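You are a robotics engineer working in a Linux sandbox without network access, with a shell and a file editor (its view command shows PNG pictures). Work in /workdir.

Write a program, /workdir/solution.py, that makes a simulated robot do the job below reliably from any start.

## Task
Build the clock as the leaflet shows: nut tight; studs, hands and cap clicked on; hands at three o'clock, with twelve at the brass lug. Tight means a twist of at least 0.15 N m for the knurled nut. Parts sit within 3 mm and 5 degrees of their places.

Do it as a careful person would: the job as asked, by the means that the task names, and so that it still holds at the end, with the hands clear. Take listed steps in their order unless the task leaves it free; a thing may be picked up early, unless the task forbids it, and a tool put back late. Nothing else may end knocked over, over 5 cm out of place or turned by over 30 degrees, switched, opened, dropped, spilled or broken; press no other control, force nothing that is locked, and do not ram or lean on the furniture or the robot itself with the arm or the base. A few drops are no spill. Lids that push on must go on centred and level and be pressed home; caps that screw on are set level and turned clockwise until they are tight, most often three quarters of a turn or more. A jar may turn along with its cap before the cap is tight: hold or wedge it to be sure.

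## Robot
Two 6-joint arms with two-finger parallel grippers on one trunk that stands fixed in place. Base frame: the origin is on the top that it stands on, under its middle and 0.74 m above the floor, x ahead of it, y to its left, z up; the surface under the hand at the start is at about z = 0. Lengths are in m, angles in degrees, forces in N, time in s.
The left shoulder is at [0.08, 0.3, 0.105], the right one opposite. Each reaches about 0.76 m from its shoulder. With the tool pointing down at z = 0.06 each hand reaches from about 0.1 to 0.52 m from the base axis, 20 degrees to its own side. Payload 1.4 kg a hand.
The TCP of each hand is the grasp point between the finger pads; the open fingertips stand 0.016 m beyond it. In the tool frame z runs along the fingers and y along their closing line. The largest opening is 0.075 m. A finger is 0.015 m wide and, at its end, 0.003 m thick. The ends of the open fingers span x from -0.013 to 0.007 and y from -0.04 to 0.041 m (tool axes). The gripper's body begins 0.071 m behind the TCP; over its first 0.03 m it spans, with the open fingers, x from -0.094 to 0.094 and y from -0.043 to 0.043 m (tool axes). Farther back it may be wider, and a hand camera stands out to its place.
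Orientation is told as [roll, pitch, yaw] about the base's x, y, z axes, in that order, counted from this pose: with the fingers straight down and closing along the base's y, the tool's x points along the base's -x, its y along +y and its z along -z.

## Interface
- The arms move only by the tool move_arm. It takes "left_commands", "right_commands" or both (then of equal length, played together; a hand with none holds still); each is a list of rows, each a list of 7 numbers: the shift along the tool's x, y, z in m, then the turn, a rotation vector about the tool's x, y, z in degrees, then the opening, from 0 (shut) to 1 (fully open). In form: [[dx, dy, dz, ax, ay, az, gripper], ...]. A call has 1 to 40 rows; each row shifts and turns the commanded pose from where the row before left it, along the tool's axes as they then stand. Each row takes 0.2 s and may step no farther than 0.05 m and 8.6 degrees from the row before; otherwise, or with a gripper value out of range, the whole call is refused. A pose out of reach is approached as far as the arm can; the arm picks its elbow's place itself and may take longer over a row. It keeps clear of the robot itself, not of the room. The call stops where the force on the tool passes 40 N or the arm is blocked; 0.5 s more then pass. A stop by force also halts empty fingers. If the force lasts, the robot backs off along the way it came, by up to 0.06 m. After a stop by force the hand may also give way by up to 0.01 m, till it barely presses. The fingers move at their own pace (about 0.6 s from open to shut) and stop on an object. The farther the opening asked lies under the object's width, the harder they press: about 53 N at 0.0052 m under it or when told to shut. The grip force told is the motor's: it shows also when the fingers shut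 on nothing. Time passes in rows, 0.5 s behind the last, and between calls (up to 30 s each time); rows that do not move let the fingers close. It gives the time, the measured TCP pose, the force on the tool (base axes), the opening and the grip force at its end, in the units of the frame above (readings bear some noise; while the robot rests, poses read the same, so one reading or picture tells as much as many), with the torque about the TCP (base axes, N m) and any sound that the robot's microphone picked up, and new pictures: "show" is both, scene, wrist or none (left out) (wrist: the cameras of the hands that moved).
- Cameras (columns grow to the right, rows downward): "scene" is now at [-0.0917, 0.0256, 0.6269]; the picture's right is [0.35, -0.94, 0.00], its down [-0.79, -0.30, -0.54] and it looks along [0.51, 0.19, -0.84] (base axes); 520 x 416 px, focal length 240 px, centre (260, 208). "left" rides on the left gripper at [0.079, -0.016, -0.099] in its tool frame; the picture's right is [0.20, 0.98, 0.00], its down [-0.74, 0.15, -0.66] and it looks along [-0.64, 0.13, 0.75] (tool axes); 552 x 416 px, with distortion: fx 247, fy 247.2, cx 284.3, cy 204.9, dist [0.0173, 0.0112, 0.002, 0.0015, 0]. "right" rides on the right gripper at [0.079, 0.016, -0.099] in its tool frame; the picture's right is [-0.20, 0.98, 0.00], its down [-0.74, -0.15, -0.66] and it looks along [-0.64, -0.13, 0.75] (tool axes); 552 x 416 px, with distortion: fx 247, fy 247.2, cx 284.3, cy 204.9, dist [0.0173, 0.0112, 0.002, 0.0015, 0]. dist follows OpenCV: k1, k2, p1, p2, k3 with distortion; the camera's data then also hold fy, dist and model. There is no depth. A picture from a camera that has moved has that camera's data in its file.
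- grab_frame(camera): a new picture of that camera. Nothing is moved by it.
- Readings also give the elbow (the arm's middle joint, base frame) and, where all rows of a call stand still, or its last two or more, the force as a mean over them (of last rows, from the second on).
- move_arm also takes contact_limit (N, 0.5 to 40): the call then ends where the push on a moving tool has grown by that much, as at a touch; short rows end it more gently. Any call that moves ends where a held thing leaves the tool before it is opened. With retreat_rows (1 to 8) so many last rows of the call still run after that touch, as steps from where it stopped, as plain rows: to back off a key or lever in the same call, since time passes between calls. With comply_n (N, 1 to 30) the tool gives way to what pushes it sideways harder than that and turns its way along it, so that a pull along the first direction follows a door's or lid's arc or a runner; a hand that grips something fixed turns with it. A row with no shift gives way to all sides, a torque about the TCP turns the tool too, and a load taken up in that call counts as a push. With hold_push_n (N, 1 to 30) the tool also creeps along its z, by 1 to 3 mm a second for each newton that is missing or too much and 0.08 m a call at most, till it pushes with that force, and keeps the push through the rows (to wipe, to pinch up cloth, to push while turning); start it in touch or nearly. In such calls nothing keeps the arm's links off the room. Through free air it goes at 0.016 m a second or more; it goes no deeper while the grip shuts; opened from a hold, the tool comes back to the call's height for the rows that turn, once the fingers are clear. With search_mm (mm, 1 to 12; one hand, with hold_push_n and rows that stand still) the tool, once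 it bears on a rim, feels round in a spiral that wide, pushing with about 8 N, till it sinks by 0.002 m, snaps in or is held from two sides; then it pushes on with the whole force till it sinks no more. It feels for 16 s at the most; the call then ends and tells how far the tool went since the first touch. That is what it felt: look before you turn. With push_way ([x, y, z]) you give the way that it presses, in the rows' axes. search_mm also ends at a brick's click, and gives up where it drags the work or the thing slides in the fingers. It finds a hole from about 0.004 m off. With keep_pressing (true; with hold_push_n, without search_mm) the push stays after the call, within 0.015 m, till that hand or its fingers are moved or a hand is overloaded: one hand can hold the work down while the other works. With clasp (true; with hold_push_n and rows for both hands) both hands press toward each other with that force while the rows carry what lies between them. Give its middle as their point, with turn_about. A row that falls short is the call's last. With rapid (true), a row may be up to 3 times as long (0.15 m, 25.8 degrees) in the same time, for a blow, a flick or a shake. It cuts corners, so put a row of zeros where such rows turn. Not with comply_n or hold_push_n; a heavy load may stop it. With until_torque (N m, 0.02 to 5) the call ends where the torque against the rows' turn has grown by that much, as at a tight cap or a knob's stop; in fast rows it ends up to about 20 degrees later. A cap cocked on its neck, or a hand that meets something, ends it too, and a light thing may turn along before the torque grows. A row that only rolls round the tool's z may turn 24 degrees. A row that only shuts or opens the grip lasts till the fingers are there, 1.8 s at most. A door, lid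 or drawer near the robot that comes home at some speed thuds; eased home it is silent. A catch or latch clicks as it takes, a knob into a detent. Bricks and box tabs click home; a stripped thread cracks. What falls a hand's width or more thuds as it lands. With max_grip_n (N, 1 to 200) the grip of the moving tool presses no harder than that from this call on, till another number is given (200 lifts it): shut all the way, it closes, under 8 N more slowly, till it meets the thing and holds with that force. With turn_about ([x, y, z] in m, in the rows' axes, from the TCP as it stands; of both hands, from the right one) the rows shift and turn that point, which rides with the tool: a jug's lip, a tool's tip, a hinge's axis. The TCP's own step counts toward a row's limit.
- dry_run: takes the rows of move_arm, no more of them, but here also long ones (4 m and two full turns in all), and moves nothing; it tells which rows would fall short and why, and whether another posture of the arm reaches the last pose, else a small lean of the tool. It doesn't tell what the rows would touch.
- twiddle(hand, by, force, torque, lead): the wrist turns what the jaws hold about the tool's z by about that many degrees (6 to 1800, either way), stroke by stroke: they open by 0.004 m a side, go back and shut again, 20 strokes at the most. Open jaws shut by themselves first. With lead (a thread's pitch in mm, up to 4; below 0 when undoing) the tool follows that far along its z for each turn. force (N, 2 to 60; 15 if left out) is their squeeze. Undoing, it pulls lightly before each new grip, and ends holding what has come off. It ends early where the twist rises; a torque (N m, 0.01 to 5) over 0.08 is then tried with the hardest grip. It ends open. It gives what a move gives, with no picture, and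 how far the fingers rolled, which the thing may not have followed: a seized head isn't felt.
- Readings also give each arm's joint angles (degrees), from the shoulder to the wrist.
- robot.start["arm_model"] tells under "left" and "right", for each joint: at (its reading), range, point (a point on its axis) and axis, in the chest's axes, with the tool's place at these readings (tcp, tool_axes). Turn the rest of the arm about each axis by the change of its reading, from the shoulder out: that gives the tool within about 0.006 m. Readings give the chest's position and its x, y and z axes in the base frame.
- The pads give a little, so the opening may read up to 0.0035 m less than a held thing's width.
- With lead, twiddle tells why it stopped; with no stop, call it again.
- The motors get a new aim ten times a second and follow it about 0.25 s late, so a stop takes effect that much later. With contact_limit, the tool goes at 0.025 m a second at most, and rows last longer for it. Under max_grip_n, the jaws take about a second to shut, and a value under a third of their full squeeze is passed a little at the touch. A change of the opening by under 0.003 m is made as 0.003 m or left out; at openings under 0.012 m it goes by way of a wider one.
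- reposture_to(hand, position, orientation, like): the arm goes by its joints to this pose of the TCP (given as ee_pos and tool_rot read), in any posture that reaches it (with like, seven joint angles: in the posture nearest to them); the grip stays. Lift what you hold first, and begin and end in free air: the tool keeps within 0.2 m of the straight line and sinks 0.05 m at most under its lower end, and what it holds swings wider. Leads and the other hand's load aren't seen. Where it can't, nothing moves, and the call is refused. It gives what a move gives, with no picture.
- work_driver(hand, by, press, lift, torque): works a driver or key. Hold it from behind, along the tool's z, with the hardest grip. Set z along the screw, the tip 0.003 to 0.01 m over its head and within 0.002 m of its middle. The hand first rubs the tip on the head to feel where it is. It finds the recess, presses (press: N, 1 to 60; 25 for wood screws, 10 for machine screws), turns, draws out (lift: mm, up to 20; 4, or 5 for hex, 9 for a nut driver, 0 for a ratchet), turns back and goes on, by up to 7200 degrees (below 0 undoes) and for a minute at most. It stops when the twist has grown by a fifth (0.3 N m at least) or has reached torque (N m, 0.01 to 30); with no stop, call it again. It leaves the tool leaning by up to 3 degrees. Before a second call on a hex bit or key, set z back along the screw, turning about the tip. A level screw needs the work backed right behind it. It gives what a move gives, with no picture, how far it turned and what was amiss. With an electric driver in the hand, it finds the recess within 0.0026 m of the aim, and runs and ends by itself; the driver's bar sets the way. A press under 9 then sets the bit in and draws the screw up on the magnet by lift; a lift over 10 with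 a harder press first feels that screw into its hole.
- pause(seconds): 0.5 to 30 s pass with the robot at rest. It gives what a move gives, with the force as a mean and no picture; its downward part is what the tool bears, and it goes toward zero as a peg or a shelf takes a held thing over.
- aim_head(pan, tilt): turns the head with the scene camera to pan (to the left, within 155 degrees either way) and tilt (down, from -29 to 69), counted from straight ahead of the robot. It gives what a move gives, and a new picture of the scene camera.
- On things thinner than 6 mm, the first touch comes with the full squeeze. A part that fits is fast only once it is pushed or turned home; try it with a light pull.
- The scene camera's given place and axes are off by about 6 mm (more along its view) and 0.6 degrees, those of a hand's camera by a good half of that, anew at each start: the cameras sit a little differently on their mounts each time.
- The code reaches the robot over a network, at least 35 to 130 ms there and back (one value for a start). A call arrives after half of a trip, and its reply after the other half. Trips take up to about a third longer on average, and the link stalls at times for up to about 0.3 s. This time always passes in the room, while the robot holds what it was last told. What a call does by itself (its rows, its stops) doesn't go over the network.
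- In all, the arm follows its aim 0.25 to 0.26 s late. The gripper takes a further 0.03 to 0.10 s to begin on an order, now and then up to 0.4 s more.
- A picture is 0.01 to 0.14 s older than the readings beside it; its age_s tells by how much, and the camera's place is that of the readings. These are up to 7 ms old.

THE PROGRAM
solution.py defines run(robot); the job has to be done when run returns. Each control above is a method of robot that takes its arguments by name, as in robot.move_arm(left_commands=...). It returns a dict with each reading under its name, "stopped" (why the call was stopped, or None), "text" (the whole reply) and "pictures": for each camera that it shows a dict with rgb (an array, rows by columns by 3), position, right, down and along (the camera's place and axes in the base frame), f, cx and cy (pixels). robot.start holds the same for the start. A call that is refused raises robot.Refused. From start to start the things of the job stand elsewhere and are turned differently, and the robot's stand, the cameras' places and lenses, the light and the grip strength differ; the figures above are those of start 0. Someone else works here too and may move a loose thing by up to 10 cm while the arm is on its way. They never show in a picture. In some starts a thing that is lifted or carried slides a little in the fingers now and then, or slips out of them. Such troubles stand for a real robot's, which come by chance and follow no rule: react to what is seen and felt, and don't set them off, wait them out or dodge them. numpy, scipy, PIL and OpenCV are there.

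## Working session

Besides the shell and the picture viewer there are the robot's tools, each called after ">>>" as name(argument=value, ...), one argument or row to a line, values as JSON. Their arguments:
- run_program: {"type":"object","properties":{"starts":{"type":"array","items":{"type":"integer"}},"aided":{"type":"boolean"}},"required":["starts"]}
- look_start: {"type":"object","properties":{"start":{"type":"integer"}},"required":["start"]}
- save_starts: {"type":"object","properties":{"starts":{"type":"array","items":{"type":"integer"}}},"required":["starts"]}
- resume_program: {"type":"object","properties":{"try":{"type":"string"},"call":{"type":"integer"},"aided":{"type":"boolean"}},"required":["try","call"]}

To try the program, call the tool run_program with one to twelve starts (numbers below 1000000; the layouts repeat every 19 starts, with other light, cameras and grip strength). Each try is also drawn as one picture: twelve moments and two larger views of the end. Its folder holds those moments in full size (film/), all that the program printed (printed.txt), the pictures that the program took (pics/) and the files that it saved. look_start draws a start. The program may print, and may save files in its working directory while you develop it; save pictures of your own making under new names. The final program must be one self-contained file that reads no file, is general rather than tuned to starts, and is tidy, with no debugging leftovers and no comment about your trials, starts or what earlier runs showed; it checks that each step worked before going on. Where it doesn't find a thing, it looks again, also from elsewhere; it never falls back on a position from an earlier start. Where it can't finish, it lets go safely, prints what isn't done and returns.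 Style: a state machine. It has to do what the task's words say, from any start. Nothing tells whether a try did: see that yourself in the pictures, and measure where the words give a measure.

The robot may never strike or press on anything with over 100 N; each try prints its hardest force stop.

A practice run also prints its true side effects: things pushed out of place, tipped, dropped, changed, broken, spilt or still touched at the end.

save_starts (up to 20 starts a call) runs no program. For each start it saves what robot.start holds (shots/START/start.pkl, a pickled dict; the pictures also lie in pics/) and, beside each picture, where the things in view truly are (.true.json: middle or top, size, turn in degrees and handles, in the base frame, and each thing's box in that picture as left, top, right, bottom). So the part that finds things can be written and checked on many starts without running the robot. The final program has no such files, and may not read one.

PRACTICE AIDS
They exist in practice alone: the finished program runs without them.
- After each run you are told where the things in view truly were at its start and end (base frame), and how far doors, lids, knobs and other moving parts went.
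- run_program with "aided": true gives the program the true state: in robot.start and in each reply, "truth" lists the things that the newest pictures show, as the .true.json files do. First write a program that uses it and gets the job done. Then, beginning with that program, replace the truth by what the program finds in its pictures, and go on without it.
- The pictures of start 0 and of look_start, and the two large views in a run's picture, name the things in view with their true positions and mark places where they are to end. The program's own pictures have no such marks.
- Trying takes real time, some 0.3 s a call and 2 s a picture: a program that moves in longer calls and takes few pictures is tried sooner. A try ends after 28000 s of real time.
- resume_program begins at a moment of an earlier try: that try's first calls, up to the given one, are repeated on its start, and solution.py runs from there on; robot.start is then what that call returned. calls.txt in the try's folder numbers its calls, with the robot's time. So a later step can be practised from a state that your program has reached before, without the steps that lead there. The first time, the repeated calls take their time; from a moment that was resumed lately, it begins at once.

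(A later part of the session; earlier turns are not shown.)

```bash
cd /workdir; cat src/e_bench.py src/f_rig.py
```

```text
# ---------------------------------------------------------------- the work bench: keeping clear, and getting about

POSTS = {**{name: [(0, 0, part.width / 2, 11)] for name, part in PARTS.items()},
         'case': [(0, 0, 73, RIM + 1), (95, 0, 30, 9)] + [(x, y, 5, PIN_TOP + 1) for x, y in PINS],
         'board': [(0, 0, 88, 8)] + [(x, y, 30, 8) for x in (-66, 66) for y in (-58, 58)]
         + [(*part.stock[:2, 3] / MM, 5, 24) for part in PARTS.values() if part.stock is not None],
         'movement': [(-4, 0, 43, 17), (0, 0, 6, 54)], 'face': [(0, 0, 86, 9)], 'washer': [(0, 0, 14, 4)],
         'hour hand': [(x, 0, 8, 7) for x in range(0, 37, 12)], 'minute hand': [(x, 0, 8, 7) for x in range(0, 61, 12)],
         'stand': [(0, 0, 44, STAND_TOP + 1)], 'leaflet': []}
"""Upright cylinders (x, y, radius, top) round each thing."""
GRIP_ROOM = 16 * MM
LAYING_DIP, LAYING_HEIGHT = 9 * DEG, 49 * MM


class Bench:
    """Both arms, and the places of the things on the table."""

    def __init__(self, robot):
        self.robot = robot
        self.left, self.right = Arm(robot, 'left'), Arm(robot, 'right')
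        self.places = {}
        self.fitted = []

    @property
    def case(self):
        return self.places['case']

    def other(self, arm):
        return self.right if arm is self.left else self.left

    def things(self):
        return {**self.places, **{name: self.case @ PARTS[name].seat for name in self.fitted}}

    def posts(self, without=()):
        """Upright cylinders (x, y, radius, top) round the things on the table."""
        return np.array([(*carry(pose, (x * MM, y * MM, 0))[:2], radius * MM, pose[2, 3] + top * MM)
                         for name, pose in self.things().items() if name not in without
                         for x, y, radius, top in POSTS[name]]).reshape(-1, 4)

    def ground(self, point):
        """The height of the flat top under a point."""
        if 'face' in self.fitted and norm((point - self.case[:3, 3])[:2]) < 0.085:
            return FACE_TOP * MM
        x, y, _ = carry(inverse(self.places['board']), point)
        return BOARD_TOP * MM if abs(x) < 0.09 and abs(y) < 0.0815 else 0.0

    def headroom(self, arm, joints):
        """How far the hand and forearm keep from what is tall: the leaflet, the wall and the robot itself."""
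        hull = arm.hull(joints)
        hand, moving, upper = hull[:len(arm.HULL)], hull[:len(arm.HULL) + 4], hull[-5:]
        trunk = np.array([(0, 0, 0.05, 1)] + [(*each.pivots[0, :2], 0.065, 0.15) for each in (self.left, self.right)])
        gaps = [post_gaps(moving, trunk), ball_gaps(hand, upper), (moving[:, 1] - moving[:, 3] + 0.43).min()]
        if 'leaflet' in self.places:
            x, y, z = carry(inverse(self.places['leaflet']), moving[:, :3]).T
            spare = np.array([12] * 4 + [40] * 2 + [12] * 2 + [40] * 4) * MM
            gaps.append((np.maximum.reduce([0.34 * z - 0.94 * x, abs(y) - 0.21, z - 0.265]) - moving[:, 3] - spare).min())
        return min(gaps)

    def clearance(self, arm, joints, without=()):
        """The same, with the table, the things on it, and the other kit that lies beyond the face's stand."""
        hand = arm.hull(joints)[:len(arm.HULL)]
        floor = np.clip(hand[:, 1] + hand[:, 3] - self.places['stand'][1, 3] - 0.1, 0, 0.025)
        return min(self.headroom(arm, joints), post_gaps(hand, self.posts(without)),
                   (hand[:, 2] - hand[:, 3] - floor)[1:].min())

    def ease(self, arm, tools, without=()):
        """How much room the arm has at these poses, in mm from things or degrees from its joints' limits."""
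        least = 15.0
        for tool in tools:
            joints = arm.posture(tool)
            if arm.leeway(joints) < 3 * DEG:
                return -1.0
            least = min(least, 2 * (arm.leeway(joints) / DEG - 3), self.clearance(arm, joints, without) / MM - 2)
        return least

    def aloft(self, arm, tool, height=0.0):
        """A posture with the fingertips at least this high above their place in a pose, leaning out if it is far."""
        tip = tip_of(tool)
        for lean in np.arange(0, 51, 5) * DEG:
            leaning = turn(*(-lean * level(arm.bearing(tip) + np.pi / 2)))
            joints = arm.posture(frame((*tip[:2], max(height, tip[2]))) @ leaning @ frame(-tip) @ tool)
            if arm.leeway(joints) > 2.5 * DEG:
                return joints
        return None

    def travel(self, arm, tool, hang=0.0):
        """Go to a pose: high enough over what lies on the way, and drawing the arm in to pass what is tall."""
        goal = self.aloft(arm, tool)
        if goal is None:
            raise Setback('the %s hand cannot reach the place' % arm.side)
        way = np.array([tip_of(arm.tool_at(joints)) for joints in np.linspace(arm.joints, goal, 14)])
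        posts = self.posts()
        near = (np.linalg.norm(way[:, None, :2] - posts[:, :2], axis=2) < posts[:, 2] + 0.07).any(0)
        height = posts[near, 3].max(initial=0.03) + hang + 0.016
        first, last = (joints if raised is None else raised for joints, raised in
                       ((arm.joints, self.aloft(arm, arm.tool, height)), (goal, self.aloft(arm, tool, height))))

        def room(via):
            stops = [first, *via, last]
            return min(0, *(self.headroom(arm, joints) for leg in zip(stops, stops[1:]) for joints in np.linspace(*leg, 12)))

        inward = [arm.drawn_in(first), arm.drawn_in(last)]
        via = max(([], inward[:1], inward[1:], inward), key=lambda via: round(room(via), 3))
        log('travel', arm.side, 'via', len(via), 'room', room(via) / MM, 'height', height / MM)
        stops = [first] * int(way[0, 2] < height - 0.004) + via + [last] * int(way[-1, 2] < height - 0.004)
        arm.swing(*stops, goal)

    def park(self, arm):
        yaw, reach = (70 * DEG, 0.25) if arm is self.left else (-5 * DEG, 0.22)
        goal = upright(arm.pivots[0] * [1, 1, 0] + reach * level(yaw) + 0.13 * UP, yaw)
        if norm(arm.tool[:3, 3] - goal[:3, 3]) > 0.03:
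            self.travel(arm, goal)

    def viewpoint(self, arm, point, height, turned=0.0, back=0.0):
        """A pose to look at a point from, the camera turned about it from the arm's bearing; or None."""
        for extra, short in product(np.array([0, 30, -30, 60, -60, 90, -90, 120, -120]) * DEG, (0, 0.04)):
            yaw = arm.bearing(point) + turned + extra
            tool = upright((*(point[:2] - (back + short) * level(yaw)[:2]), height), yaw)
            joints = self.aloft(arm, tool)
            if joints is not None and self.clearance(arm, joints) > 0.004:
                return tool
        return None

    def view(self, arm, point, height, turned, back):
        """A picture of a point from such a viewpoint, or None where the arm cannot get there."""
        tool = self.viewpoint(arm, point, height, turned, back)
        if tool is None:
            return None
        self.park(self.other(arm))
        arm.set_grip(FULL_OPENING, wait=False)
        with suppress(OutOfReach):
            self.travel(arm, tool)
        return arm.look()

    # -- planning

    def grasps(self, arm, name, place, lean=0.0):
        """Tool poses in the frame of a part by which the arm can take it from this place."""
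        part = PARTS[name]
        for yaw in (0, np.pi) if name in HANDS else arm.bearing(place[:3, 3]) + ROLLS - heading(place):
            grasp = upright((0, 0, (21 if name == 'movement' else part.hold) * MM), yaw, lean)
            if self.can_take(arm, name, place @ grasp):
                yield grasp

    def can_take(self, arm, name, tool):
        """Whether the arm reaches a pose, with room for its open fingers right down to the ground."""
        fingers = [(finger.corners[:, None] + finger.corners).reshape(-1, 3) / 2
                   for finger in fingertips(PARTS[name].width * MM + GRIP_ROOM)]
        points = carry(tool, np.vstack(fingers))
        points[:, 2] += self.ground(tip_of(tool)) + 5 * MM - points[:, 2].min()
        return (post_gaps(np.c_[points, np.zeros(len(points))], self.posts([name])) > 3 * MM
                and self.ease(arm, [tool, shift(z=0.03) @ tool], [name]) > 1)

    def fitting_grasp(self, name, place):
        """The grasp by which the left hand can take a part from this place to its seat, or None."""
        if name not in POINTED:
            return next(self.grasps(self.left, name, place), None)
        grasp = upright((-4 * MM * (name == 'movement'), 0, PARTS[name].hold * MM), 0)
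        return grasp if self.can_take(self.left, name, place @ grasp) else None

    def free_spots(self, name):
        """Places on the table within reach of both hands, the freest first."""
        grid = np.array(list(product(np.arange(0.12, 0.45, 0.005), np.arange(-0.2, 0.2, 0.005), [0])))
        posts = self.posts([name])
        room = (np.linalg.norm(grid[:, None, :2] - posts[:, :2], axis=2) - posts[:, 2]).min(1)
        reach = np.maximum(*(np.linalg.norm((grid - arm.pivots[0])[:, :2], axis=1) - most
                             for arm, most in ((self.left, 0.41), (self.right, 0.44))))
        merit = np.minimum(room, 0.075) + 0.15 * np.minimum(np.linalg.norm(grid, axis=1), 0.25) - (reach > 0)
        for _ in range(4):
            spot = grid[merit.argmax()]
            merit[np.linalg.norm(grid - spot, axis=1) < 0.025] = -1
            yield spot

    def handover_place(self, arm, name, grasp):
        """Where the arm can put a part down so that the left hand can take it on to its seat, or None."""
        posts = self.posts([name])
        outline = np.vstack([solid.corners for solid in PARTS[name].model])
        for spot in self.free_spots(name):
            for roll in ROLLS:
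                place = frame(spot) @ turn(z=arm.bearing(spot) + roll - heading(grasp @ frame(axes=TOOL_DOWN)))
                if (post_gaps(np.c_[carry(place, outline), np.zeros(len(outline))], posts) > 0.012
                        and self.can_take(arm, name, place @ grasp) and self.fitting_grasp(name, place) is not None):
                    return place
        return None

    def plan_pick(self, name):
        """The arm and grasp to take a part with, and where to put it down if it cannot go straight to its seat."""
        place = self.places[name]
        grasp = self.fitting_grasp(name, place)
        if grasp is not None:
            return self.left, grasp, None
        for lean, arm in product(np.array([0, 10, -10, 20, -20, 28, 36, 45]) * DEG, (self.right, self.left)):
            for grasp in self.grasps(arm, name, place, lean):
                handover = self.handover_place(arm, name, grasp)
                if handover is not None:
                    return arm, grasp, handover
        raise Setback('the %s lies out of reach' % name)

    def plan_face(self, attempt):
        """How to carry the face by its rim: the arm, its side, its yaw and dip there, and its yaw at the case.
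        Every second attempt comes from another side, where there is one."""
        face, plans = self.places['face'], []
        turned = wrap(heading(self.case) - heading(face), np.pi / 2)
        for arm, side, yaw in product((self.right, self.left), (1, -1), np.arange(-120, 141, 3) * DEG):
            laying = rim_pinch(self.case @ shift(z=LAYING_HEIGHT + 0.012), yaw + turned, LAYING_DIP, side)
            room = self.ease(arm, [laying, laying @ shift(z=-0.03), shift(z=0.045) @ laying], ['case', 'face'])
            for dip in np.array([14, 19, 24, 28, 33, 38]) * DEG if room > 0 else ():
                pinch = rim_pinch(face, yaw, dip, side)
                raised, before = rim_raised(face, yaw, dip, side), pinch @ shift(z=-0.035)
                tools = [pinch, before, raised, shift(z=0.07) @ before, shift(z=0.06) @ raised]
                ease = min(room, self.ease(arm, tools, ['face', 'stand']))
                if ease > 0:
                    plans.append((dip / DEG - ease, (arm, side, yaw, dip, yaw + turned)))
        log('face plans', [(round(c), p[0].side, p[1], *np.degrees(p[2:]).round().astype(int).tolist()) for c, p in sorted(plans, key=lambda plan: plan[0])[:4]])
        if not plans:
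            raise Setback('no hand can carry the face to the case')
        distinct = []
        for _, plan in sorted(plans, key=lambda each: each[0]):
            if all(plan[:2] != other[:2] or abs(plan[2] - other[2]) > 14 * DEG for other in distinct):
                distinct.append(plan)
        return distinct[attempt // 2 % len(distinct)]

    def watching(self, arm, point):
        """A pose from which the arm can watch the other one work at a point."""
        busy = self.other(arm).hull(self.other(arm).joints)
        for back, turned in product((0.04, 0.07, 0.1), ROLLS[:7]):
            yaw = arm.bearing(point) + turned
            tool = upright(point - back * level(yaw) + 0.145 * UP, yaw)
            joints = self.aloft(arm, tool)
            if joints is not None and self.clearance(arm, joints) > 0.004 and ball_gaps(arm.hull(joints), busy) > 0.025:
                return tool
        raise Setback('the %s hand has no room to watch' % arm.side)


# ---------------------------------------------------------------- the bench as the cameras see it

UNSURE = np.array([10, 10, 6, 2, 2, 3]) * POSE_UNITS
KNOWN = np.array([5, 5, 3, 0.8, 0.8, 2]) * POSE_UNITS
LYING = np.array([8, 8, 0.3, 0.1, 0.1, 6]) * POSE_UNITS
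SLIPPED = np.array([4, 0.7, 4, 0.5, 6, 1.5]) * POSE_UNITS
STEADY = 0.2 * POSE_UNITS
SHIFTED = np.array([1, 1, 0.01, 0.01, 0.01, 0.01]) * POSE_UNITS
STOCKED_BOARD = BOARD + [solid for name in HANDS for solid in placed(PARTS[name].model, PARTS[name].stock)]


def fit_face(picture, guess, spread, reach, span=8):
    """The face: first its disc, then the turn at which its four holes show."""
    disc = fit_model(picture, FACE[:1] + FACE[5:], guess, spread, reach)
    holes = recognise(picture, untraced(FACE[:1]) + FACE[1:5], turnings(disc.pose, 2, span), SHIFTED, 2)
    fit = fit_model(picture, FACE, frame(disc.pose[:3, 3], holes.pose[:3, :3]), spread)
    log('face', disc.quality, holes.quality, fit.quality, pp(fit.pose), near('face', fit.pose))
    return fit._replace(quality=min(fit.quality, 2 * holes.quality))


def fit_before(picture, model, guess, spread, reach, scenery):
    """Fit a model that stands out against other solids, which are given in the base frame."""
    return fit_model(picture, untraced(placed(scenery, inverse(guess))) + model, guess, spread, reach)


class Rig(Bench):
    """Finds things, and learns from them how the arms' readings are off."""

    def __init__(self, robot):
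        super().__init__(robot)
        self.calibration = Calibration([self.left, self.right])
        self.fingers_seen = set()

    def scan(self, pan):
        """Likely places of the large things, by the head camera."""
        for arm in (self.left, self.right):
            self.park(arm)
        picture = Picture(self.robot.aim_head(pan=pan, tilt=58)['pictures']['scene'])
        for arm in (self.left, self.right):
            picture.cover += [ball[:3] + ball[3] * block(-1, 1, -1, 1, -1, 1) / MM for ball in arm.hull(arm.joints)]
            picture.cover.append(arm.pivots[0] * [1, 1, 0] + block(-60, 55, -110, 110, 0, 30))
        picture.cover.append(np.vstack([cylinder(55, 0, 20), block(-200, 0, -45, 45, 0, 1)]))
        found = {name: find_outline(picture, *how) for name, how in OUTLINES.items()}
        log('scan', {name: [(round(score, 2), *(pose[:2, 3] / MM).round().tolist()) for score, pose in some[:2]] for name, some in found.items()})
        return {name: [pose @ at(0, 0, STAND_TOP * (name == 'face')) for score, pose in some if score > 0.2]
                for name, some in found.items()}

    def see_fingers(self, arm, picture):
        cover, picture.cover = picture.cover, picture.cover[:-2]
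        fit = fit_model(picture, fingertips(arm.opening), arm.tool, [4, 4, 4, 0.05, 0.05, 0.05] * POSE_UNITS, reach=16)
        picture.cover = cover
        log('fingers', arm.side, fit.quality, difference(arm.tool, fit.pose)[:3] / MM)
        if fit.quality > 0.75 and self.calibration.saw_fingers(arm, picture, fit):
            self.fingers_seen.add(arm.side)

    def see_mark(self, arm, picture, name, fit):
        """Take in a fit of the case or the board."""
        log('mark', arm.side, name, fit.quality, difference(self.places[name], fit.pose) / POSE_UNITS)
        if fit.quality < 0.55:
            return False
        taken = self.calibration.saw_mark(arm, name, picture, fit)
        self.places.update({mark: self.calibration.mark(mark) for mark in self.calibration.marks})
        log('   taken', taken, pp(self.places[name]), near(name, self.places[name]))
        return taken

    def walk_round(self, arm, name, views):
        """Pictures of the case or the board from several sides. They also show where the fingers are."""
        pictures = []
        for turned, height, back in views:
            picture = self.view(arm, self.places[name][:3, 3], height, turned * DEG, back)
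            if picture is not None:
                self.see_fingers(arm, picture)
                pictures.append(picture)
        return pictures

    def identify(self, arm, name, pictures):
        """Find out which way round the case or the board lies, by the picture that shows it best."""
        guess, model = self.places[name], CASE if name == 'case' else STOCKED_BOARD
        guesses = turnings(guess, 5) if name == 'case' else [each for quarter in turnings(guess, 90)
                                                             for each in turnings(quarter, 3, 6)]
        fits = [recognise(arm.locate(picture), model, guesses, UNSURE, 45) for picture in pictures]
        log('identify', name, [(round(fit.quality, 2), round(heading(fit.pose) / DEG)) for fit in fits], near(name, guess))
        best = max(fits, key=lambda fit: fit.quality, default=None)
        if best is None or best.quality < 0.65:
            raise Setback('the %s is not to be made out' % name)
        self.calibration.add_mark(name, best.pose)
        self.places[name] = self.calibration.mark(name)

    def study(self, arm, name, pictures):
        """Learn from pictures of the case or the board; tells in how many of them it was seen."""
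        seen = 0
        for picture in pictures:
            fit = fit_model(arm.locate(picture), CASE if name == 'case' else BOARD, self.places[name], UNSURE, 30)
            seen += self.see_mark(arm, picture, name, fit)
        return seen

    def scenery(self):
        """What may lie behind a part in a picture, in the base frame."""
        return placed(BOARD, self.places['board']) + placed(clock(self.fitted), self.case)

    def see_board(self, picture):
        """The board's pose by this picture, or None."""
        fit = fit_model(picture, BOARD, self.places['board'], UNSURE, 30)
        log('board', fit.quality, fit.count, difference(self.places['board'], fit.pose) / POSE_UNITS)
        return fit.pose if fit.quality > 0.75 else None

    def see_part(self, picture, name, guess, reach, least=0.42):
        """Where a part lies that is expected at a pose, or None."""
        scenery = placed(self.scenery(), frame((guess - self.places.get(name, guess))[:3, 3]))
        fit = fit_before(picture, PARTS[name].model, guess, LYING, reach, scenery)
        log('see', name, fit.quality, fit.count, difference(guess, fit.pose) / POSE_UNITS, near(name, fit.pose))
        if fit.quality < least or fit.count < 8:
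            return None
        turned = heading(fit.pose) - heading(guess) if name in POINTED else 0.0
        return frame((*fit.pose[:2, 3], guess[2, 3])) @ turn(z=turned) @ frame(axes=guess[:3, :3])

    def views(self, point, height, turns=(0,)):
        """Pictures of a place from these sides, each by the nearer hand that can show it."""
        arms = sorted((self.left, self.right), key=lambda arm: norm(point - arm.pivots[0]) + 0.1 * (arm is self.right))
        for turned in turns:
            for arm in arms:
                picture = self.view(arm, point, height, turned * DEG, 0.01)
                if picture is not None:
                    yield picture
                    break

    def spot(self, picture, name, around, radius):
        """Where a picture shows the colour and outline of a small part, away from the other things; best first."""
        posts = self.posts([name, 'board', 'face', *['case'] * ('face' in self.fitted)])
        found = [(score, pose) for ground in np.array([0, BOARD_TOP, FACE_TOP]) * MM
                 for score, pose in find_part(picture, name, ground, around, radius)
                 if score > 0.33 and self.ground(pose[:3, 3]) == ground and post_gaps(np.c_[[pose[:3, 3]], 0], posts) > 0]
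        log('spot', name, [(round(score, 2), *(pose[:3, 3] / MM).round().tolist()) for score, pose in found], near(name, frame(around)))
        return [pose for _, pose in sorted(found, key=lambda each: -each[0])]

    def confirm(self, name, guess):
        """The place of a small part by a close look at where it seems to lie, or None."""
        for picture in self.views(guess[:3, 3], guess[2, 3] + 0.06):
            for closer in self.spot(picture, name, guess[:3, 3], 0.02)[:1]:
                place = self.see_part(picture, name, closer, 8)
                if place is not None and coverage(picture, PARTS[name].model, place) > 0.45:
                    return place
        return None

    def search(self, name, around):
        """Where a small part lies, by views of the place where it was last and then of the whole bench; or None."""
        bench = [(np.array([x, y, 0]), (0,)) for y in (0, 0.2, -0.2, 0.4) for x in (0.22, 0.42)]
        for point, turns in [(around * [1, 1, 0], (0, 75, -75)), *bench]:
            for picture in self.views(point, 0.13, turns):
                for guess in self.spot(picture, name, point, 0.15)[:2]:
                    place = self.confirm(name, guess)
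                    if place is not None:
                        return place
        return None

    def see_clock(self, picture, hidden=()):
        """The case's pose by a picture of it and all that is on it, partly behind solids given in the base frame."""
        model = clock(self.fitted) + untraced(placed(hidden, inverse(self.case)))
        fit = fit_model(picture, model, self.case, KNOWN, 10)
        log('clock', fit.quality, difference(self.case, fit.pose) / POSE_UNITS, near('case', fit.pose))
        if fit.quality < 0.5:
            raise Setback('the clock is not to be seen where it stood')
        return fit

    def see_seated(self, picture, name):
        """How a part on the clock is shifted and turned from its seat; None if the picture does not show it there."""
        part = PARTS[name]
        others = [each for each in self.fitted if each != name]
        case = self.see_clock(picture, placed(part.model, self.case @ part.seat)).pose
        seat = case @ part.seat
        fit = max((fit_before(picture, part.model, guess, LYING, 8, placed(clock(others), case))
                   for guess in (turnings(seat, 8, 40) if name in HANDS else [seat])), key=lambda each: each.quality)
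        covered = fit.quality - 0.15 if name in POINTED else coverage(picture, part.model, seat)
        log('inspect', name, fit.quality, covered, difference(seat, fit.pose) / POSE_UNITS, near(name, fit.pose))
        if covered < 0.45:
            return None
        return difference(seat, fit.pose) * (fit.quality > 0.6)

    def follow_case(self, picture, fit):
        self.calibration.loosen('case')
        self.see_mark(self.left, picture, 'case', fit)

    def seat_by_picture(self, picture, name, case, hidden):
        """A part's seat in the case's frame, moved to where the spindle or the pin shows."""
        seat = PARTS[name].seat
        if name == 'movement':
            return seat
        model = [solid._replace(traced=solid.traced and np.abs(solid.corners - seat[:3, 3])[:, :2].max() < 0.013
                                and solid.paint != 'hole') for solid in clock(self.fitted)]
        fit = fit_model(picture, model + untraced(placed(hidden, inverse(case))), case, SHIFTED)
        log('seat', fit.quality, fit.count, difference(case, fit.pose)[:2] / MM)
        sound = fit.quality > 0.65 and norm(difference(case, fit.pose)[:2]) < MM
        return inverse(case) @ fit.pose @ seat if sound else seat
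```

```bash
cd /workdir; cat src/b_vision.py src/c_survey.py
```

```text
# ---------------------------------------------------------------- pictures

class Picture:
    """One camera picture, colour-balanced on the green table top, with its lens and pose."""

    def __init__(self, data):
        self.pose = frame(data['position'], square_up([data['right'], data['down'], data['along']]))
        self.focal = np.array([data['f'], data.get('fy', data['f'])], float)
        self.middle = np.array([data['cx'], data['cy']]) - 0.5
        self.lens = np.array(data.get('dist', [0] * 5), float)
        raw = np.asarray(data['rgb'], np.float32)
        self.height, self.width = raw.shape[:2]
        self.rgb = cv2.GaussianBlur(raw * self._balance(raw), (0, 0), 0.6)
        self.cover = []
        self._slopes = None

    @staticmethod
    def _balance(raw):
        pixels = cv2.blur(raw, (5, 5))[::4, ::4].reshape(-1, 3) + 1
        tint = np.log(pixels[:, [0, 2]] / pixels[:, [1]])
        green = (pixels[:, 1] > 45) & (tint.sum(1) < -0.25) & (tint.max(1) < 0.02) & (tint.min(1) > -0.55)
        if green.sum() < 200:
            return np.ones(3, np.float32)
        return (PAINT['table'] / np.median(pixels[green] / pixels[green][:, [1]], 0)
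                / np.percentile(pixels[green, 1], 70)).astype(np.float32)

    def project(self, points):
        local = (np.asarray(points, float) - self.pose[:3, 3]) @ self.pose[:3, :3]
        x, y = np.moveaxis(local[..., :2] / np.maximum(local[..., 2:], 0.005), -1, 0)
        k1, k2, p1, p2, k3 = self.lens
        r2 = np.minimum(x * x + y * y, 4)
        gain = 1 + r2 * (k1 + r2 * (k2 + r2 * k3))
        return np.stack([x * gain + 2 * p1 * x * y + p2 * (r2 + 2 * x * x),
                         y * gain + 2 * p2 * x * y + p1 * (r2 + 2 * y * y)], -1) * self.focal + self.middle

    def on_plane(self, pixels, z):
        """Where the rays through these pixels meet the level plane at height z."""
        flat = (np.asarray(pixels, float).reshape(-1, 1, 2) - self.middle) / self.focal
        flat = cv2.undistortPoints(flat, np.eye(3), self.lens).reshape(-1, 2)
        rays = np.c_[flat, np.ones(len(flat))] @ self.pose[:3, :3].T
        return self.pose[:3, 3] + rays * ((z - self.pose[2, 3]) / np.minimum(rays[:, 2:], -1e-3))

    def inside(self, pixels, border=3):
        return ((pixels >= border) & (pixels < [self.width - border, self.height - border])).all(-1)

    def sample(self, pixels, image=None):
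        grid = pixels.astype(np.float32)
        return cv2.remap(self.rgb if image is None else image, grid[..., 0], grid[..., 1],
                         cv2.INTER_LINEAR, borderMode=cv2.BORDER_REPLICATE)

    def slopes(self):
        """Colour gradients along columns and rows, relative to the local brightness."""
        if self._slopes is None:
            soft = cv2.GaussianBlur(self.rgb, (0, 0), 1.2)
            level = soft.mean(2, keepdims=True) + 8
            self._slopes = np.dstack([np.gradient(soft, axis=1), np.gradient(soft, axis=0)]) / level
        return self._slopes


# ---------------------------------------------------------------- fitting models to pictures

Solid = namedtuple('Solid', 'corners paint traced convex', defaults=(True, True))
Edges = namedtuple('Edges', 'points pixels normals probes paints')
Fit = namedtuple('Fit', 'pose quality count weight')


def fill(mask, outline, value):
    cv2.fillPoly(mask, [np.round(np.clip(outline, -3000, 3000) * 16).astype(np.int32)], value, shift=4)


def silhouette(picture, points, convex=True):
    """The outline of a convex solid or of a flat polygon, as indices and as pixels."""
    pixels = picture.project(points)
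    if convex:
        order = cv2.convexHull(pixels.astype(np.float32), returnPoints=False)[:, 0]
    else:
        order = np.arange(len(pixels))[::1 if cv2.contourArea(pixels.astype(np.float32), True) > 0 else -1]
    return order, pixels[order]


def cover_mask(picture):
    """Pixels that the gripper hides, or may hide."""
    mask = np.zeros((picture.height, picture.width), np.uint8)
    for points in picture.cover:
        fill(mask, silhouette(picture, points)[1], 1)
    return cv2.dilate(mask, np.ones((5, 5), np.uint8)) > 0


def colour_probe(inner, outer):
    """Weights on R, G, B that give about 1 for the step between two paints, whatever the light."""
    lighter = np.clip(np.log(inner.sum() / outer.sum()), -1, 1)
    probe = inner / norm(inner) - outer / norm(outer) + 0.12 * lighter
    return probe * ((inner + outer).mean() / 2 + 8) / (probe @ (inner - outer))


def visible_edges(picture, solids, pose, ground='table', spacing=2.0):
    """Points on the outlines of convex solids, painted in their order, with the colour step at each."""
    labels = np.zeros((picture.height, picture.width), np.uint8)
    outlines = []
    for number, solid in enumerate(solids, 1):
        order, outline = silhouette(picture, carry(pose, solid.corners), solid.convex)
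        fill(labels, outline, number)
        outlines.append((solid.corners[order], outline))
    if picture.cover:
        labels[cover_mask(picture)] = 255
    paints = [ground] + [solid.paint for solid in solids]
    found = []
    for number, (solid, (corners, outline)) in enumerate(zip(solids, outlines), 1):
        if not solid.traced:
            continue
        sides = np.roll(outline, -1, 0) - outline
        lengths = np.hypot(*sides.T) + 1e-9
        ends = np.cumsum(lengths)
        along = np.arange(spacing / 2, min(ends[-1], 3000), spacing)
        side = np.searchsorted(ends, along)
        share = (1 - (ends[side] - along) / lengths[side])[:, None]
        points = corners[side] * (1 - share) + np.roll(corners, -1, 0)[side] * share
        normals = sides[side, ::-1] * [1, -1] / lengths[side, None]
        pixels = picture.project(carry(pose, points))
        shown = picture.inside(pixels, 4)
        points, pixels, normals = points[shown], pixels[shown], normals[shown]
        inner, outer = (labels[tuple(np.round(pixels + reach * normals).astype(int).T[::-1])] for reach in (-1, 2))
        for behind in np.unique(outer[(inner == number) & (outer < number)]):
            other = paints[behind]
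            if other is not None and other != solid.paint:
                pick = (inner == number) & (outer == behind)
                probe = colour_probe(PAINT[solid.paint], PAINT[other])
                found.append((points[pick], pixels[pick], normals[pick], np.tile(probe, (pick.sum(), 1)),
                              np.full(pick.sum(), number - 1)))
    if not found:
        return None
    return Edges(*map(np.concatenate, zip(*found)))


def edge_offsets(picture, edges, pixels, window):
    """How far along its normal each edge lies from where it is expected, and how plain it is."""
    steps = np.arange(-2 * window - 2, 2 * window + 2.1, 0.5)
    colours = picture.sample(pixels[:, None] + steps[:, None] * edges.normals[:, None])
    profile = np.einsum('nsc,nc->ns', colours, edges.probes)
    level = colours.mean(2)
    step = profile[:, :-4] - profile[:, 4:]
    before, here, after = step[:, :-2], step[:, 1:-1], step[:, 2:]
    strength = here / ((level[:, 1:-5] + level[:, 5:-1]) / 2 + 8)
    where = steps[3:-3] + 0.25 * (before - after) / np.minimum(before + after - 2 * here, -1e-6)
    plain = np.where((here >= before) & (here > after), np.clip(strength / 0.4, 0, 1), 0)
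    best = np.argmax(plain ** 2 * np.exp(-0.5 * np.minimum((where / window) ** 2, 50)), 1)
    rows = np.arange(len(best))
    return np.clip(where[rows, best], -50, 50), plain[rows, best]


def slide(picture, edges, reach):
    """The shift in the picture, within reach pixels, that best lays the edges on it, and its score."""
    slopes = np.pad(picture.slopes(), ((reach, reach), (reach, reach), (0, 0)))
    total = np.zeros((2 * reach + 1, 2 * reach + 1), np.float32)
    chosen = np.arange(0, len(edges.pixels), 1 + len(edges.pixels) // 250)
    for i in chosen:
        column, row = np.round(edges.pixels[i]).astype(int)
        weights = -np.outer(edges.normals[i], edges.probes[i]).ravel().astype(np.float32)
        total += np.clip(slopes[row:row + 2 * reach + 1, column:column + 2 * reach + 1] @ weights / 0.14, 0, 1)
    row, column = np.unravel_index(total.argmax(), total.shape)
    return np.array([column - reach, row - reach], float), total.max() / len(chosen)


def fit_model(picture, solids, guess, spread, reach=0, ground='table'):
    """The pose of a model, near a guess that may be off by spread (three shifts, three turns)."""
    spread = np.asarray(spread, float)
    step = np.zeros(6)

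    def linearise(edges):
        pixels = picture.project(carry(nudge(guess, step * spread), edges.points))
        moved = [picture.project(carry(nudge(guess, (step + 0.01 * unit) * spread), edges.points))
                 for unit in np.eye(6)]
        return pixels, np.stack(moved, -1) / 0.01 - pixels[..., None] / 0.01

    if reach:
        edges = visible_edges(picture, solids, guess, ground)
        if edges is None:
            return Fit(guess, 0.0, 0, np.zeros((6, 6)))
        offset, _ = slide(picture, edges, reach)
        motion = linearise(edges)[1].mean(0)
        step = motion.T @ np.linalg.solve(motion @ motion.T + 0.25 * np.eye(2), offset)
    for window in (4, 3, 2, 1.5, 1, 1):
        edges = visible_edges(picture, solids, nudge(guess, step * spread), ground)
        if edges is None:
            return Fit(guess, 0.0, 0, np.zeros((6, 6)))
        pixels, motion = linearise(edges)
        offsets, plain = edge_offsets(picture, edges, pixels, window)
        rates = np.einsum('nk,nkj->nj', edges.normals, motion)
        change = np.zeros(6)
        for _ in range(5):
            misfit = offsets - rates @ change
            weights = plain ** 2 / (1 + (misfit / (0.6 * window)) ** 2) ** 2
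            weight = rates.T * weights @ rates
            change = np.linalg.solve(weight + np.eye(6), rates.T @ (weights * offsets) - step)
        step = step + change
    quality = float(np.mean(np.minimum(1.5 * plain, 1) * (np.abs(misfit) < 1.2)))
    return Fit(nudge(guess, step * spread), quality, len(plain), weight / np.outer(spread, spread))



def recognise(picture, solids, guesses, spread, reach, ground='table'):
    """The best fit from the three most promising of many guesses."""
    def promise(guess):
        edges = visible_edges(picture, solids, guess, ground)
        return 0 if edges is None else slide(picture, edges, reach)[1] * min(1, len(edges.pixels) / 20)

    guesses = sorted(guesses, key=promise, reverse=True)[:3]
    return max((fit_model(picture, solids, guess, spread, reach, ground) for guess in guesses),
               key=lambda fit: fit.quality)


def turnings(pose, step, span=180):
    return [pose @ turn(z=angle * DEG) for angle in np.arange(-span, span, step)]

# ---------------------------------------------------------------- finding things roughly, by colour and outline

def colour_mask(picture, kind):
    """Where the picture shows one kind of surface."""
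    rgb = picture.rgb + 2
    red, blue, light = np.log(rgb[..., 0] / rgb[..., 1]), np.log(rgb[..., 2] / rgb[..., 1]), rgb.mean(2)
    masks = {'brown': (red > 0.06) & (blue < -0.25) & (light > 30),
             'blue': (blue - red > 0.25) & (red < -0.2),
             'black': (light < 62) & (abs(red) < 0.2) & (abs(blue + 0.1) < 0.25),
             'white': (light > 85) & (abs(red - 0.01) < 0.085) & (blue > -0.22),
             'mirror': (abs(light - 62) < 30) & (abs(red - 0.02) < 0.11) & (abs(blue + 0.14) < 0.12),
             'brass': (abs(red - 0.22) < 0.24) & (blue < -0.62),
             'yellow': (abs(red - 0.18) < 0.15) & (blue < -0.8) & (light > 55),
             'red': red > 0.65}
    return masks[kind] & ~cover_mask(picture)


def find_outline(picture, kind, outline, height, headings=(0,), area=(0, 0.66, -0.42, 0.48), cell=3 * MM):
    """Scores and poses at which an outline (mm) at this height is filled and its surroundings are not; best first."""
    reach = int(np.abs(outline).max() * 1.42 * MM / cell) + 8
    xs, ys = (np.arange(low - reach * cell, high + reach * cell, cell) for low, high in (area[:2], area[2:]))
    pixels = picture.project(np.stack(np.meshgrid(xs, ys, [height * MM], indexing='ij'), -1)[:, :, 0])
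    plan = picture.sample(pixels, colour_mask(picture, kind).astype(np.float32)) * picture.inside(pixels)
    scores = []
    for yaw in headings:
        inner = np.zeros((2 * reach + 1, 2 * reach + 1), np.uint8)
        fill(inner, (outline @ rotation((0, 0, yaw))[:2, :2].T * MM / cell)[:, ::-1] + reach, 1)
        outer = cv2.dilate(inner, cv2.getStructuringElement(cv2.MORPH_ELLIPSE, (13, 13))) - inner
        scores.append(cv2.filter2D(plan, -1, inner / inner.sum() - outer / outer.sum())[reach:-reach, reach:-reach])
    best, found = np.max(scores, 0), []
    for _ in range(4):
        i, j = np.unravel_index(best.argmax(), best.shape)
        yaw = headings[np.argmax([score[i, j] for score in scores])]
        found.append((float(best[i, j]), shift(xs[i + reach], ys[j + reach]) @ turn(z=yaw)))
        cv2.circle(best, (int(j), int(i)), reach // 2, -1, -1)
    return found


def coverage(picture, solids, pose):
    """How much of what is in view of a model of one paint has that paint's colour."""
    mask = np.zeros((picture.height, picture.width), np.uint8)
    for solid in placed(solids, pose):
        fill(mask, silhouette(picture, solid.corners)[1], 1)
    shown = (cv2.erode(mask, np.ones((3, 3), np.uint8)) > 0) & ~cover_mask(picture)
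    return float(colour_mask(picture, solids[0].paint)[shown].sum() / max(shown.sum(), 30))


def find_part(picture, name, ground, around, radius):
    """Scores and poses at which a small part may lie on a flat top at this height."""
    model = PARTS[name].model
    corners = np.vstack([solid.corners for solid in model]) / MM
    outline = cv2.convexHull(corners[:, :2].astype(np.float32))[:, 0]
    headings = np.arange(0, 360, 10) * DEG if name in HANDS else [0]
    area = (np.array([-radius, radius]) + around[:2, None]).ravel()
    found = find_outline(picture, model[0].paint, outline, ground / MM + 0.7 * corners[:, 2].max(), headings, area,
                         1.5 * MM)
    return [(score, resting(name, shift(z=ground) @ pose)) for score, pose in found]


OUTLINES = {'case': ('brown', ring(73), 20, [0]),
            'board': ('brown', oblong(-90, 90, -81.5, 81.5), 7, np.arange(-180, 0, 3) * DEG),
            'face': ('blue', ring(85), 36, [0]),
            'movement': ('black', oblong(-33, 33, -30, 30), 10, np.arange(0, 90, 15) * DEG),
            'leaflet': ('white', oblong(0, 30, -215, 215), 0, np.arange(-30, 31, 2) * DEG)}
```

```bash
cd /workdir; cat src/a_geom.py src/c_models.py; cat dev/rec.py
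```

```text
from collections import namedtuple
from contextlib import suppress
from enum import Enum, auto
from itertools import chain, product

import cv2
import numpy as np
from scipy.spatial.transform import Rotation

MM = 0.001
DEG = np.pi / 180
UP = np.array([0, 0, 1.0])
TOOL_DOWN = np.diag([-1.0, 1.0, -1.0])


# ---------------------------------------------------------------- geometry

def rotation(vector):
    return cv2.Rodrigues(np.asarray(vector, float))[0]


def rotation_vector(matrix):
    return Rotation.from_matrix(matrix[:3, :3]).as_rotvec()


def frame(place=(0, 0, 0), axes=np.eye(3)):
    pose = np.eye(4)
    pose[:3, :3], pose[:3, 3] = axes, place
    return pose


def shift(x=0.0, y=0.0, z=0.0):
    return frame((x, y, z))


def turn(x=0.0, y=0.0, z=0.0):
    return frame(axes=rotation((x, y, z)))


def at(x, y, z=0.0, yaw=0.0):
    """A level pose, given in mm and degrees."""
    return shift(x * MM, y * MM, z * MM) @ turn(z=yaw * DEG)


def inverse(pose):
    return frame(-pose[:3, :3].T @ pose[:3, 3], pose[:3, :3].T)


def carry(pose, points):
    return np.asarray(points, float) @ pose[:3, :3].T + pose[:3, 3]


def nudge(pose, step):
    """The pose shifted by step[:3] and turned by step[3:], both in its own axes."""
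    return pose @ frame(step[:3], rotation(step[3:]))


def difference(start, end):
    """The step that nudges start to end."""
    between = inverse(start) @ end
    return np.r_[between[:3, 3], rotation_vector(between)]


def heading(pose):
    return np.arctan2(pose[1, 0], pose[0, 0])


def tilt(pose):
    return float(np.arccos(np.clip(pose[2, 2], -1, 1)))


def levelled(pose):
    return frame(pose[:3, 3]) @ turn(z=heading(pose))


def level(yaw):
    return np.array([np.cos(yaw), np.sin(yaw), 0.0])


def wrap(angle, period=2 * np.pi):
    return (angle + period / 2) % period - period / 2


def norm(vector):
    return float(np.linalg.norm(vector))


def post_gaps(balls, posts):
    """The least distance between balls (x, y, z, radius) and upright cylinders (x, y, radius, top)."""
    across = np.linalg.norm(balls[:, None, :2] - posts[:, :2], axis=2) - posts[:, 2]
    above = balls[:, 2:3] - posts[:, 3]
    return (np.hypot(np.maximum(across, 0), np.maximum(above, 0)) - balls[:, 3:]).min(initial=1)


def ball_gaps(balls, others):
    return (np.linalg.norm(balls[:, None, :3] - others[:, :3], axis=2) - balls[:, 3:] - others[:, 3]).min()


def square_up(columns):
    u, _, vt = np.linalg.svd(np.array(columns, float).T)
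    return u @ vt


# ---------------------------------------------------------------- what the things look like (sizes in mm)

PAINT = {name: np.array(rgb, float) for name, rgb in dict(
    table=(118, 135, 103), wood=(132, 109, 69), wall=(104, 93, 60), floor=(100, 80, 50), dark=(44, 33, 22),
    grey=(120, 122, 109), brass=(112, 85, 24), black=(42, 43, 38), blue=(28, 54, 76), hole=(30, 33, 27),
    board=(83, 65, 43), edge=(60, 56, 38), white=(155, 159, 142), steel=(85, 89, 78), red=(145, 43, 35),
    yellow=(165, 138, 40), orange=(134, 91, 46), mirror=(60, 62, 56)).items()}

FLOOR, GUIDE_TOP, RIM, FACE_TOP, PIN_TOP = 10, 19, 26, 34, 41
BOARD_TOP, STAND_TOP = 7, 30
COLLAR_TOP, SLEEVE_TOP, SHAFT_TOP = 45, 52, 63
PINS = [(64, 0), (0, -64), (-64, 0), (0, 64)]
FINGERTIP = 15


def sheet(outline, z):
    return np.c_[outline, np.full(len(outline), z)] * MM


def prism(outline, low, high):
    return np.vstack([sheet(outline, low), sheet(outline, high)])


def ring(radius, x=0.0, y=0.0):
    angles = np.linspace(0, 2 * np.pi, 96 if radius > 20 else 32, endpoint=False)
    return np.c_[x + radius * np.cos(angles), y + radius * np.sin(angles)]


def oblong(x0, x1, y0, y1):
    return np.array([(x0, y0), (x1, y0), (x1, y1), (x0, y1)], float)


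def cylinder(radius, low, high, x=0.0, y=0.0):
    return prism(ring(radius, x, y), low, high)


def domed(radius, low, shoulder, top_radius, top, x=0.0, y=0.0):
    return np.vstack([cylinder(radius, low, shoulder, x, y), sheet(ring(top_radius, x, y), top)])


def block(x0, x1, y0, y1, low, high):
    return prism(oblong(x0, x1, y0, y1), low, high)


def placed(solids, pose):
    return [solid._replace(corners=carry(pose, solid.corners)) for solid in solids]


def untraced(solids):
    return [solid._replace(traced=False) for solid in solids]


def clock_hand(paint, length, shoulder, half_width):
    outline = np.array([(0, -half_width), (shoulder, -half_width), (length, 0), (shoulder, half_width),
                        (0, half_width)])
    return [Solid(prism(outline, 2, 4.7), paint), Solid(cylinder(8, 0, 6), paint)]


CLAMPS = ([Solid(sheet(oblong(70, 112, -13, 13), 2.5), 'brass')]
          + [Solid(sheet(oblong(84, 116, 12.8 * side, 28.8 * side), 7.5), 'grey') for side in (-1, 1)]
          + [Solid(carry(turn(z=angle * DEG), sheet(oblong(73, 89, -16, 16), 7.5)), 'grey')
             for angle in (60, 180, 300)])
TUB = [Solid(cylinder(72, 0, RIM), 'wall', False), Solid(sheet(ring(60), RIM), 'floor', False)]
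GUIDES = [Solid(block(x0 * along - 4, 36.2 * along - 4, y0 * across, 32.2 * across, FLOOR + 0.6, GUIDE_TOP), 'dark')
          for along in (-1, 1) for across in (-1, 1) for x0, y0 in ((32.6, 15.2), (20.8, 28.6))]
RIM_BAND = [Solid(sheet(np.vstack([ring(72), [(72, 0), (56.7, 0)], ring(56.7)[::-1]]), RIM), 'wood', convex=False)]
CASE_PINS = [Solid(domed(2.8, RIM, PIN_TOP - 0.5, 1.8, PIN_TOP + 0.5, x, y), 'brass') for x, y in PINS]
CASE = CLAMPS + TUB + GUIDES + RIM_BAND + CASE_PINS
BOARD = [Solid(block(-90, 90, -81.5, 81.5, 0, 7), 'edge', False),
         Solid(sheet(oblong(-90, 90, -81.5, 81.5), 7), 'board')]
MOVEMENT_BOX = [Solid(block(-35.45, 27.4, -27.5, 27.5, 0.4, 16), 'black'),
                Solid(sheet(np.array([(25.7, 0), (15.2, 7.3), (15.2, -7.3)]), 16), 'white'),
                Solid(sheet(oblong(-33.6, -19.2, -12.3, 24.8), 16), 'grey'),
                Solid(sheet(oblong(-33.6, -19.2, -24.8, -12.3), 16), 'orange')]
SPINDLE = [Solid(cylinder(4.75, 16, 34.8), 'brass'), Solid(cylinder(3.25, 34.8, 41.6), 'white'),
           Solid(cylinder(2, 41.6, 52.9), 'steel')]
MOVEMENT = MOVEMENT_BOX + SPINDLE
FACE = ([Solid(cylinder(85, 0, 8), 'blue')] + [Solid(sheet(ring(3.6, x, y), 8), 'hole') for x, y in PINS]
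        + [Solid(sheet(ring(20), 8), 'white', False), Solid(sheet(ring(5.3), 8), 'hole')])
WASHER = [Solid(sheet(ring(13.8), 3), 'mirror')]
NUT = [Solid(cylinder(11.3, 0, 6), 'brass')]
STUD = [Solid(domed(6.8, 0, 8.8, 5.5, 10), 'brass')]
HOUR_HAND = clock_hand('yellow', 42, 30, 6)
MINUTE_HAND = clock_hand('red', 68, 55.5, 4.5)
CAP = [Solid(domed(6.2, 0, 6.7, 5.1, 8.3), 'white')]

Part = namedtuple('Part', 'model width hold stock seat ledges probe')
"""width: between the fingers; hold: of the fingertips above its bottom; stock: its place on the peg board;
seat: its place in the case; ledges: heights above the seat where it can catch on its way down;
probe: how far off the middle it is sure to rest on the first ledge."""
PARTS = {
    'movement': Part(MOVEMENT, 56, 3, None, at(0, 0, FLOOR), (9,), 0),
    'face': Part(FACE, 8, 2, None, at(0, 0, RIM), (), 0),
    'washer': Part(WASHER, 28, -3, at(-60, 58.8, 16), at(0, 0, FACE_TOP), (29, 18, 11), 8),
    'nut': Part(NUT, 23, -1, at(0, 58.8, 16), at(0, 0, 37), (26, 15), 7),
    **{'stud at %d' % hour: Part(STUD, 14, 3, at(x, -61.4, 16), at(*pin, FACE_TOP), (7,), 4.5)
       for hour, x, pin in zip((12, 3, 6, 9), (-66, -22, 22, 66), PINS)},
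    'hour hand': Part(HOUR_HAND, 16, 1.5, at(-70, 18.4, 16), at(0, 0, COLLAR_TOP, -90), (18, 7), 5),
    'minute hand': Part(MINUTE_HAND, 16, 1.5, at(60, -21.4, 16, 180), at(0, 0, SLEEVE_TOP), (11,), 4.5),
    'cap': Part(CAP, 12, 2.5, at(60, 58.8, 16), at(0, 0, 58), (5,), 3.5)}
HANDS = ('hour hand', 'minute hand')
POINTED = ('movement', *HANDS)


def resting(name, place):
    """The pose of a part on a flat top: a hand tips over until its point touches."""
    droop = {'hour hand': 3.5 * DEG, 'minute hand': 2 * DEG}.get(name, 0.0)
    return levelled(place) @ shift(z=8 * MM * droop) @ turn(y=droop)


def clock(fitted):
    """The case with these parts on it."""
    def seated(name):
        return placed(PARTS[name].model, PARTS[name].seat) if name in fitted else []

    def spindle(index, low):
        piece = placed(SPINDLE, PARTS['movement'].seat)[index]
        return [piece._replace(corners=np.maximum(piece.corners, (-1, -1, low * MM)))]

    if 'face' not in fitted:
        return CLAMPS + TUB + GUIDES + RIM_BAND + seated('movement') + CASE_PINS
    solids = seated('face')
    for name, (x, y) in zip(list(PARTS)[4:8], PINS):
        solids += seated(name) or [Solid(domed(2.8, FACE_TOP, PIN_TOP - 0.5, 1.8, PIN_TOP + 0.5, x, y), 'brass')]
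    solids += seated('washer') + (seated('nut') or spindle(0, 37 if 'washer' in fitted else FACE_TOP))
    solids += seated('hour hand') or spindle(1, COLLAR_TOP)
    return solids + seated('minute hand') + (seated('cap') or spindle(2, 58 if 'minute hand' in fitted else 0))


def fingertips(opening):
    """The ends of both fingers, in the tool frame."""
    corners = [(6.5, 0, 13.5), (5, 0, 15), (-5.4, 0, 15), (6.5, 2.4, 13.5), (5, 2.4, 15), (-5.4, 2.4, 15),
               (6.5, 0, -10), (-26.8, 0, -10), (5.9, 7, -10), (-26.8, 9, -10)]
    return [Solid(np.array([(x, side * (opening / 2 / MM + 0.2 + y), z) for x, y, z in corners]) * MM, 'black')
            for side in (-1, 1)]


def gripper_shape(opening, tips=True):
    """Convex pieces of the gripper, in the tool frame."""
    pieces = [block(-90, 20, -65, 65, -100, -58)]
    sections = [(-10, -28, 9), (-30, -46, 16), (-60, -60, 27)]
    for side in (-1, 1):
        for pair in zip(sections, sections[1:]):
            pieces.append(np.array([(x, side * (opening / 2 / MM + y), z) for z, far, thick in pair
                                    for x in (7, far) for y in (0, thick)]) * MM)
    return pieces + [solid.corners for solid in fingertips(opening) if tips]


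# ---- development recorder
import pickle, traceback, os
np.set_printoptions(suppress=True, linewidth=200, precision=2)
_LOG, _CALLS, _FITS, _MOVES = [], [], [], []
_BASE = [0]
def ncall(): return _BASE[0] + len(_CALLS)
def log(*a):
    _LOG.append('[%d] ' % ncall() + ' '.join(('%.2f' % x) if isinstance(x, float) else str(x) for x in a))
def pp(pose):
    return '%s %s' % ((pose[:3, 3] / MM).round(1), Rotation.from_matrix(pose[:3, :3]).as_euler('xyz', degrees=True).round(1))
def true_pose(name, i=0):
    t = ROBOT.truth[name][i]
    return frame(np.r_[t['centre'][:2], t['foot_top_z'][0]]) @ turn(z=t['yaw'] * DEG)
def truth(name):
    return [(t['centre'], t['yaw'], t['tilt'], t['foot_top_z']) for t in ROBOT.truth.get(name, [])]
def state(arm, tag=''):
    r = arm.reply; s = arm.side
    log(tag, s, 'tip', (tip_of(arm.tool) / MM).round(1), 'F', r[s + '_force'], 'T', r[s + '_ft_torque'], 'open %.1f' % (r[s + '_opening'] / MM), r[s + '_finger_force'])
class Recorder:
    def __init__(self, robot):
        self._r = robot; self.start = robot.start; self.Refused = robot.Refused; self.truth = {}; self._see(robot.start)
    def _see(self, reply):
        names = {}
        for t in reply.get('truth') or []: names.setdefault(t['name'], []).append(t)
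        self.truth.update(names)
    def __getattr__(self, name):
        def call(**kw):
            reply = getattr(self._r, name)(**kw); self._see(reply)
            slim = {k: v for k, v in reply.items() if k != 'pictures'}
            slim['pictures'] = {c: {k: v for k, v in p.items() if k != 'rgb'} for c, p in (reply.get('pictures') or {}).items()}
            _CALLS.append((name, kw, slim))
            extra = [l for l in reply.get('text', '').split('\n') if l and not l.startswith(('heard: none', 'time_s', 'left_', 'right_', 'chest', 'head pan', 'stopped: None', 'stops so far', 'left joints allow', 'right joints allow'))]
            if extra and name not in ('grab_frame', 'aim_head'): log('  ~', name, ' | '.join(extra)[:330])
            return reply
        return call
_fit_model = fit_model
def fit_model(picture, solids, guess, spread, *a, **k):
    fit = _fit_model(picture, solids, guess, spread, *a, **k)
    _FITS.append(dict(call=picture.call, pose=picture.pose, cover=[c.astype(np.float32) for c in picture.cover] , solids=solids, guess=guess, spread=spread, a=a, k=k, fit=fit))
    return fit
_init = Picture.__init__
def _new_init(self, data):
    _init(self, data); self.call = ncall()
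Picture.__init__ = _new_init
_LOOKS = {}
_arm_look = Arm.look
def _new_look(self):
    p = _arm_look(self); _LOOKS[ncall()] = dict(pose=p.pose, cover=[c.astype(np.float32) for c in p.cover], tool=self.tool, opening=self.opening); return p
Arm.look = _new_look
_NAMES = {'washer': 'washer', 'nut': 'knurled nut', 'hour hand': 'hour hand', 'minute hand': 'minute hand', 'cap': 'centre cap', 'movement': 'clock movement', 'face': 'poured clock face', 'case': 'clock case', 'board': 'peg board'}
def near(name, pose):
    ts = ROBOT.truth.get(_NAMES.get(name, 'hour stud'), [])
    if not ts: return ''
    t = min(ts, key=lambda t: norm(np.array(t['centre'][:2]) - pose[:2, 3])); return 'T<%s %s %s %s>' % ((np.array(t['centre']) * 1000).round(), t['yaw'], t['tilt'], (np.array(t['foot_top_z']) * 1000).round())
log_arm = state
class _P(pickle.Pickler):
    def persistent_id(self, o):
        if o is ROBOT: return 'robot'
        if isinstance(o, type) and o.__name__ in ('Job', 'Rig', 'Arm', 'Calibration'): return o.__name__
        if isinstance(o, dict) and 'pictures' in o and 'time_s' in o: return ('reply', {k: v for k, v in o.items() if k != 'pictures'})
    def reducer_override(self, o):
        if type(o).__name__ in ('Job', 'Rig', 'Arm', 'Calibration'): return object.__new__, (type(o),), o.__dict__
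        return NotImplemented
class _U(pickle.Unpickler):
    def persistent_load(self, i): return ROBOT if i == 'robot' else i[1] if isinstance(i, tuple) else globals()[i]
def log_state(job, st):
    log('=====', st.name, job.name, 't=%.0f' % max(a.reply['time_s'] for a in (job.rig.left, job.rig.right)))
    with open('ck_%d_%s.pkl' % (ncall(), st.name), 'wb') as f: _P(f).dump((job, st.name, ncall(), ROBOT.truth))
    open('log.txt', 'w').write('\n'.join(_LOG) + '\n')
    if STOP and STOP(job, st): raise KeyboardInterrupt
_run = run
def run(robot):
    global ROBOT
    ROBOT = Recorder(robot)
    try:
        if RESUME:
            job, st, _BASE[0], known = _U(open(RESUME, 'rb')).load(); ROBOT.truth = {**known, **ROBOT.truth}; job.run(State[st])
        else: _run(ROBOT)
    except KeyboardInterrupt: pass
    except Exception: log(traceback.format_exc()); print(traceback.format_exc()[-600:])
    open('log.txt', 'w').write('\n'.join(_LOG) + '\n')
    seen = {}
    for f in _FITS: f['fit'] = tuple(f['fit']); f['solids'] = seen.setdefault(id(f['solids']), (f['solids'], [tuple(s) for s in f['solids']]))[1]
    pickle.dump(dict(base=_BASE[0], calls=_CALLS, fits=_FITS, looks=_LOOKS, start={k: v for k, v in robot.start.items() if k != 'pictures'}), open('rec.pkl', 'wb'))
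def log_loss(job):
    rig, arm = job.rig, job.arm
    try:
        arm.look()
        log('TRUTH', job.name, truth(_NAMES.get(job.name, 'hour stud')))
    except Setback as e: log('again', e)
```

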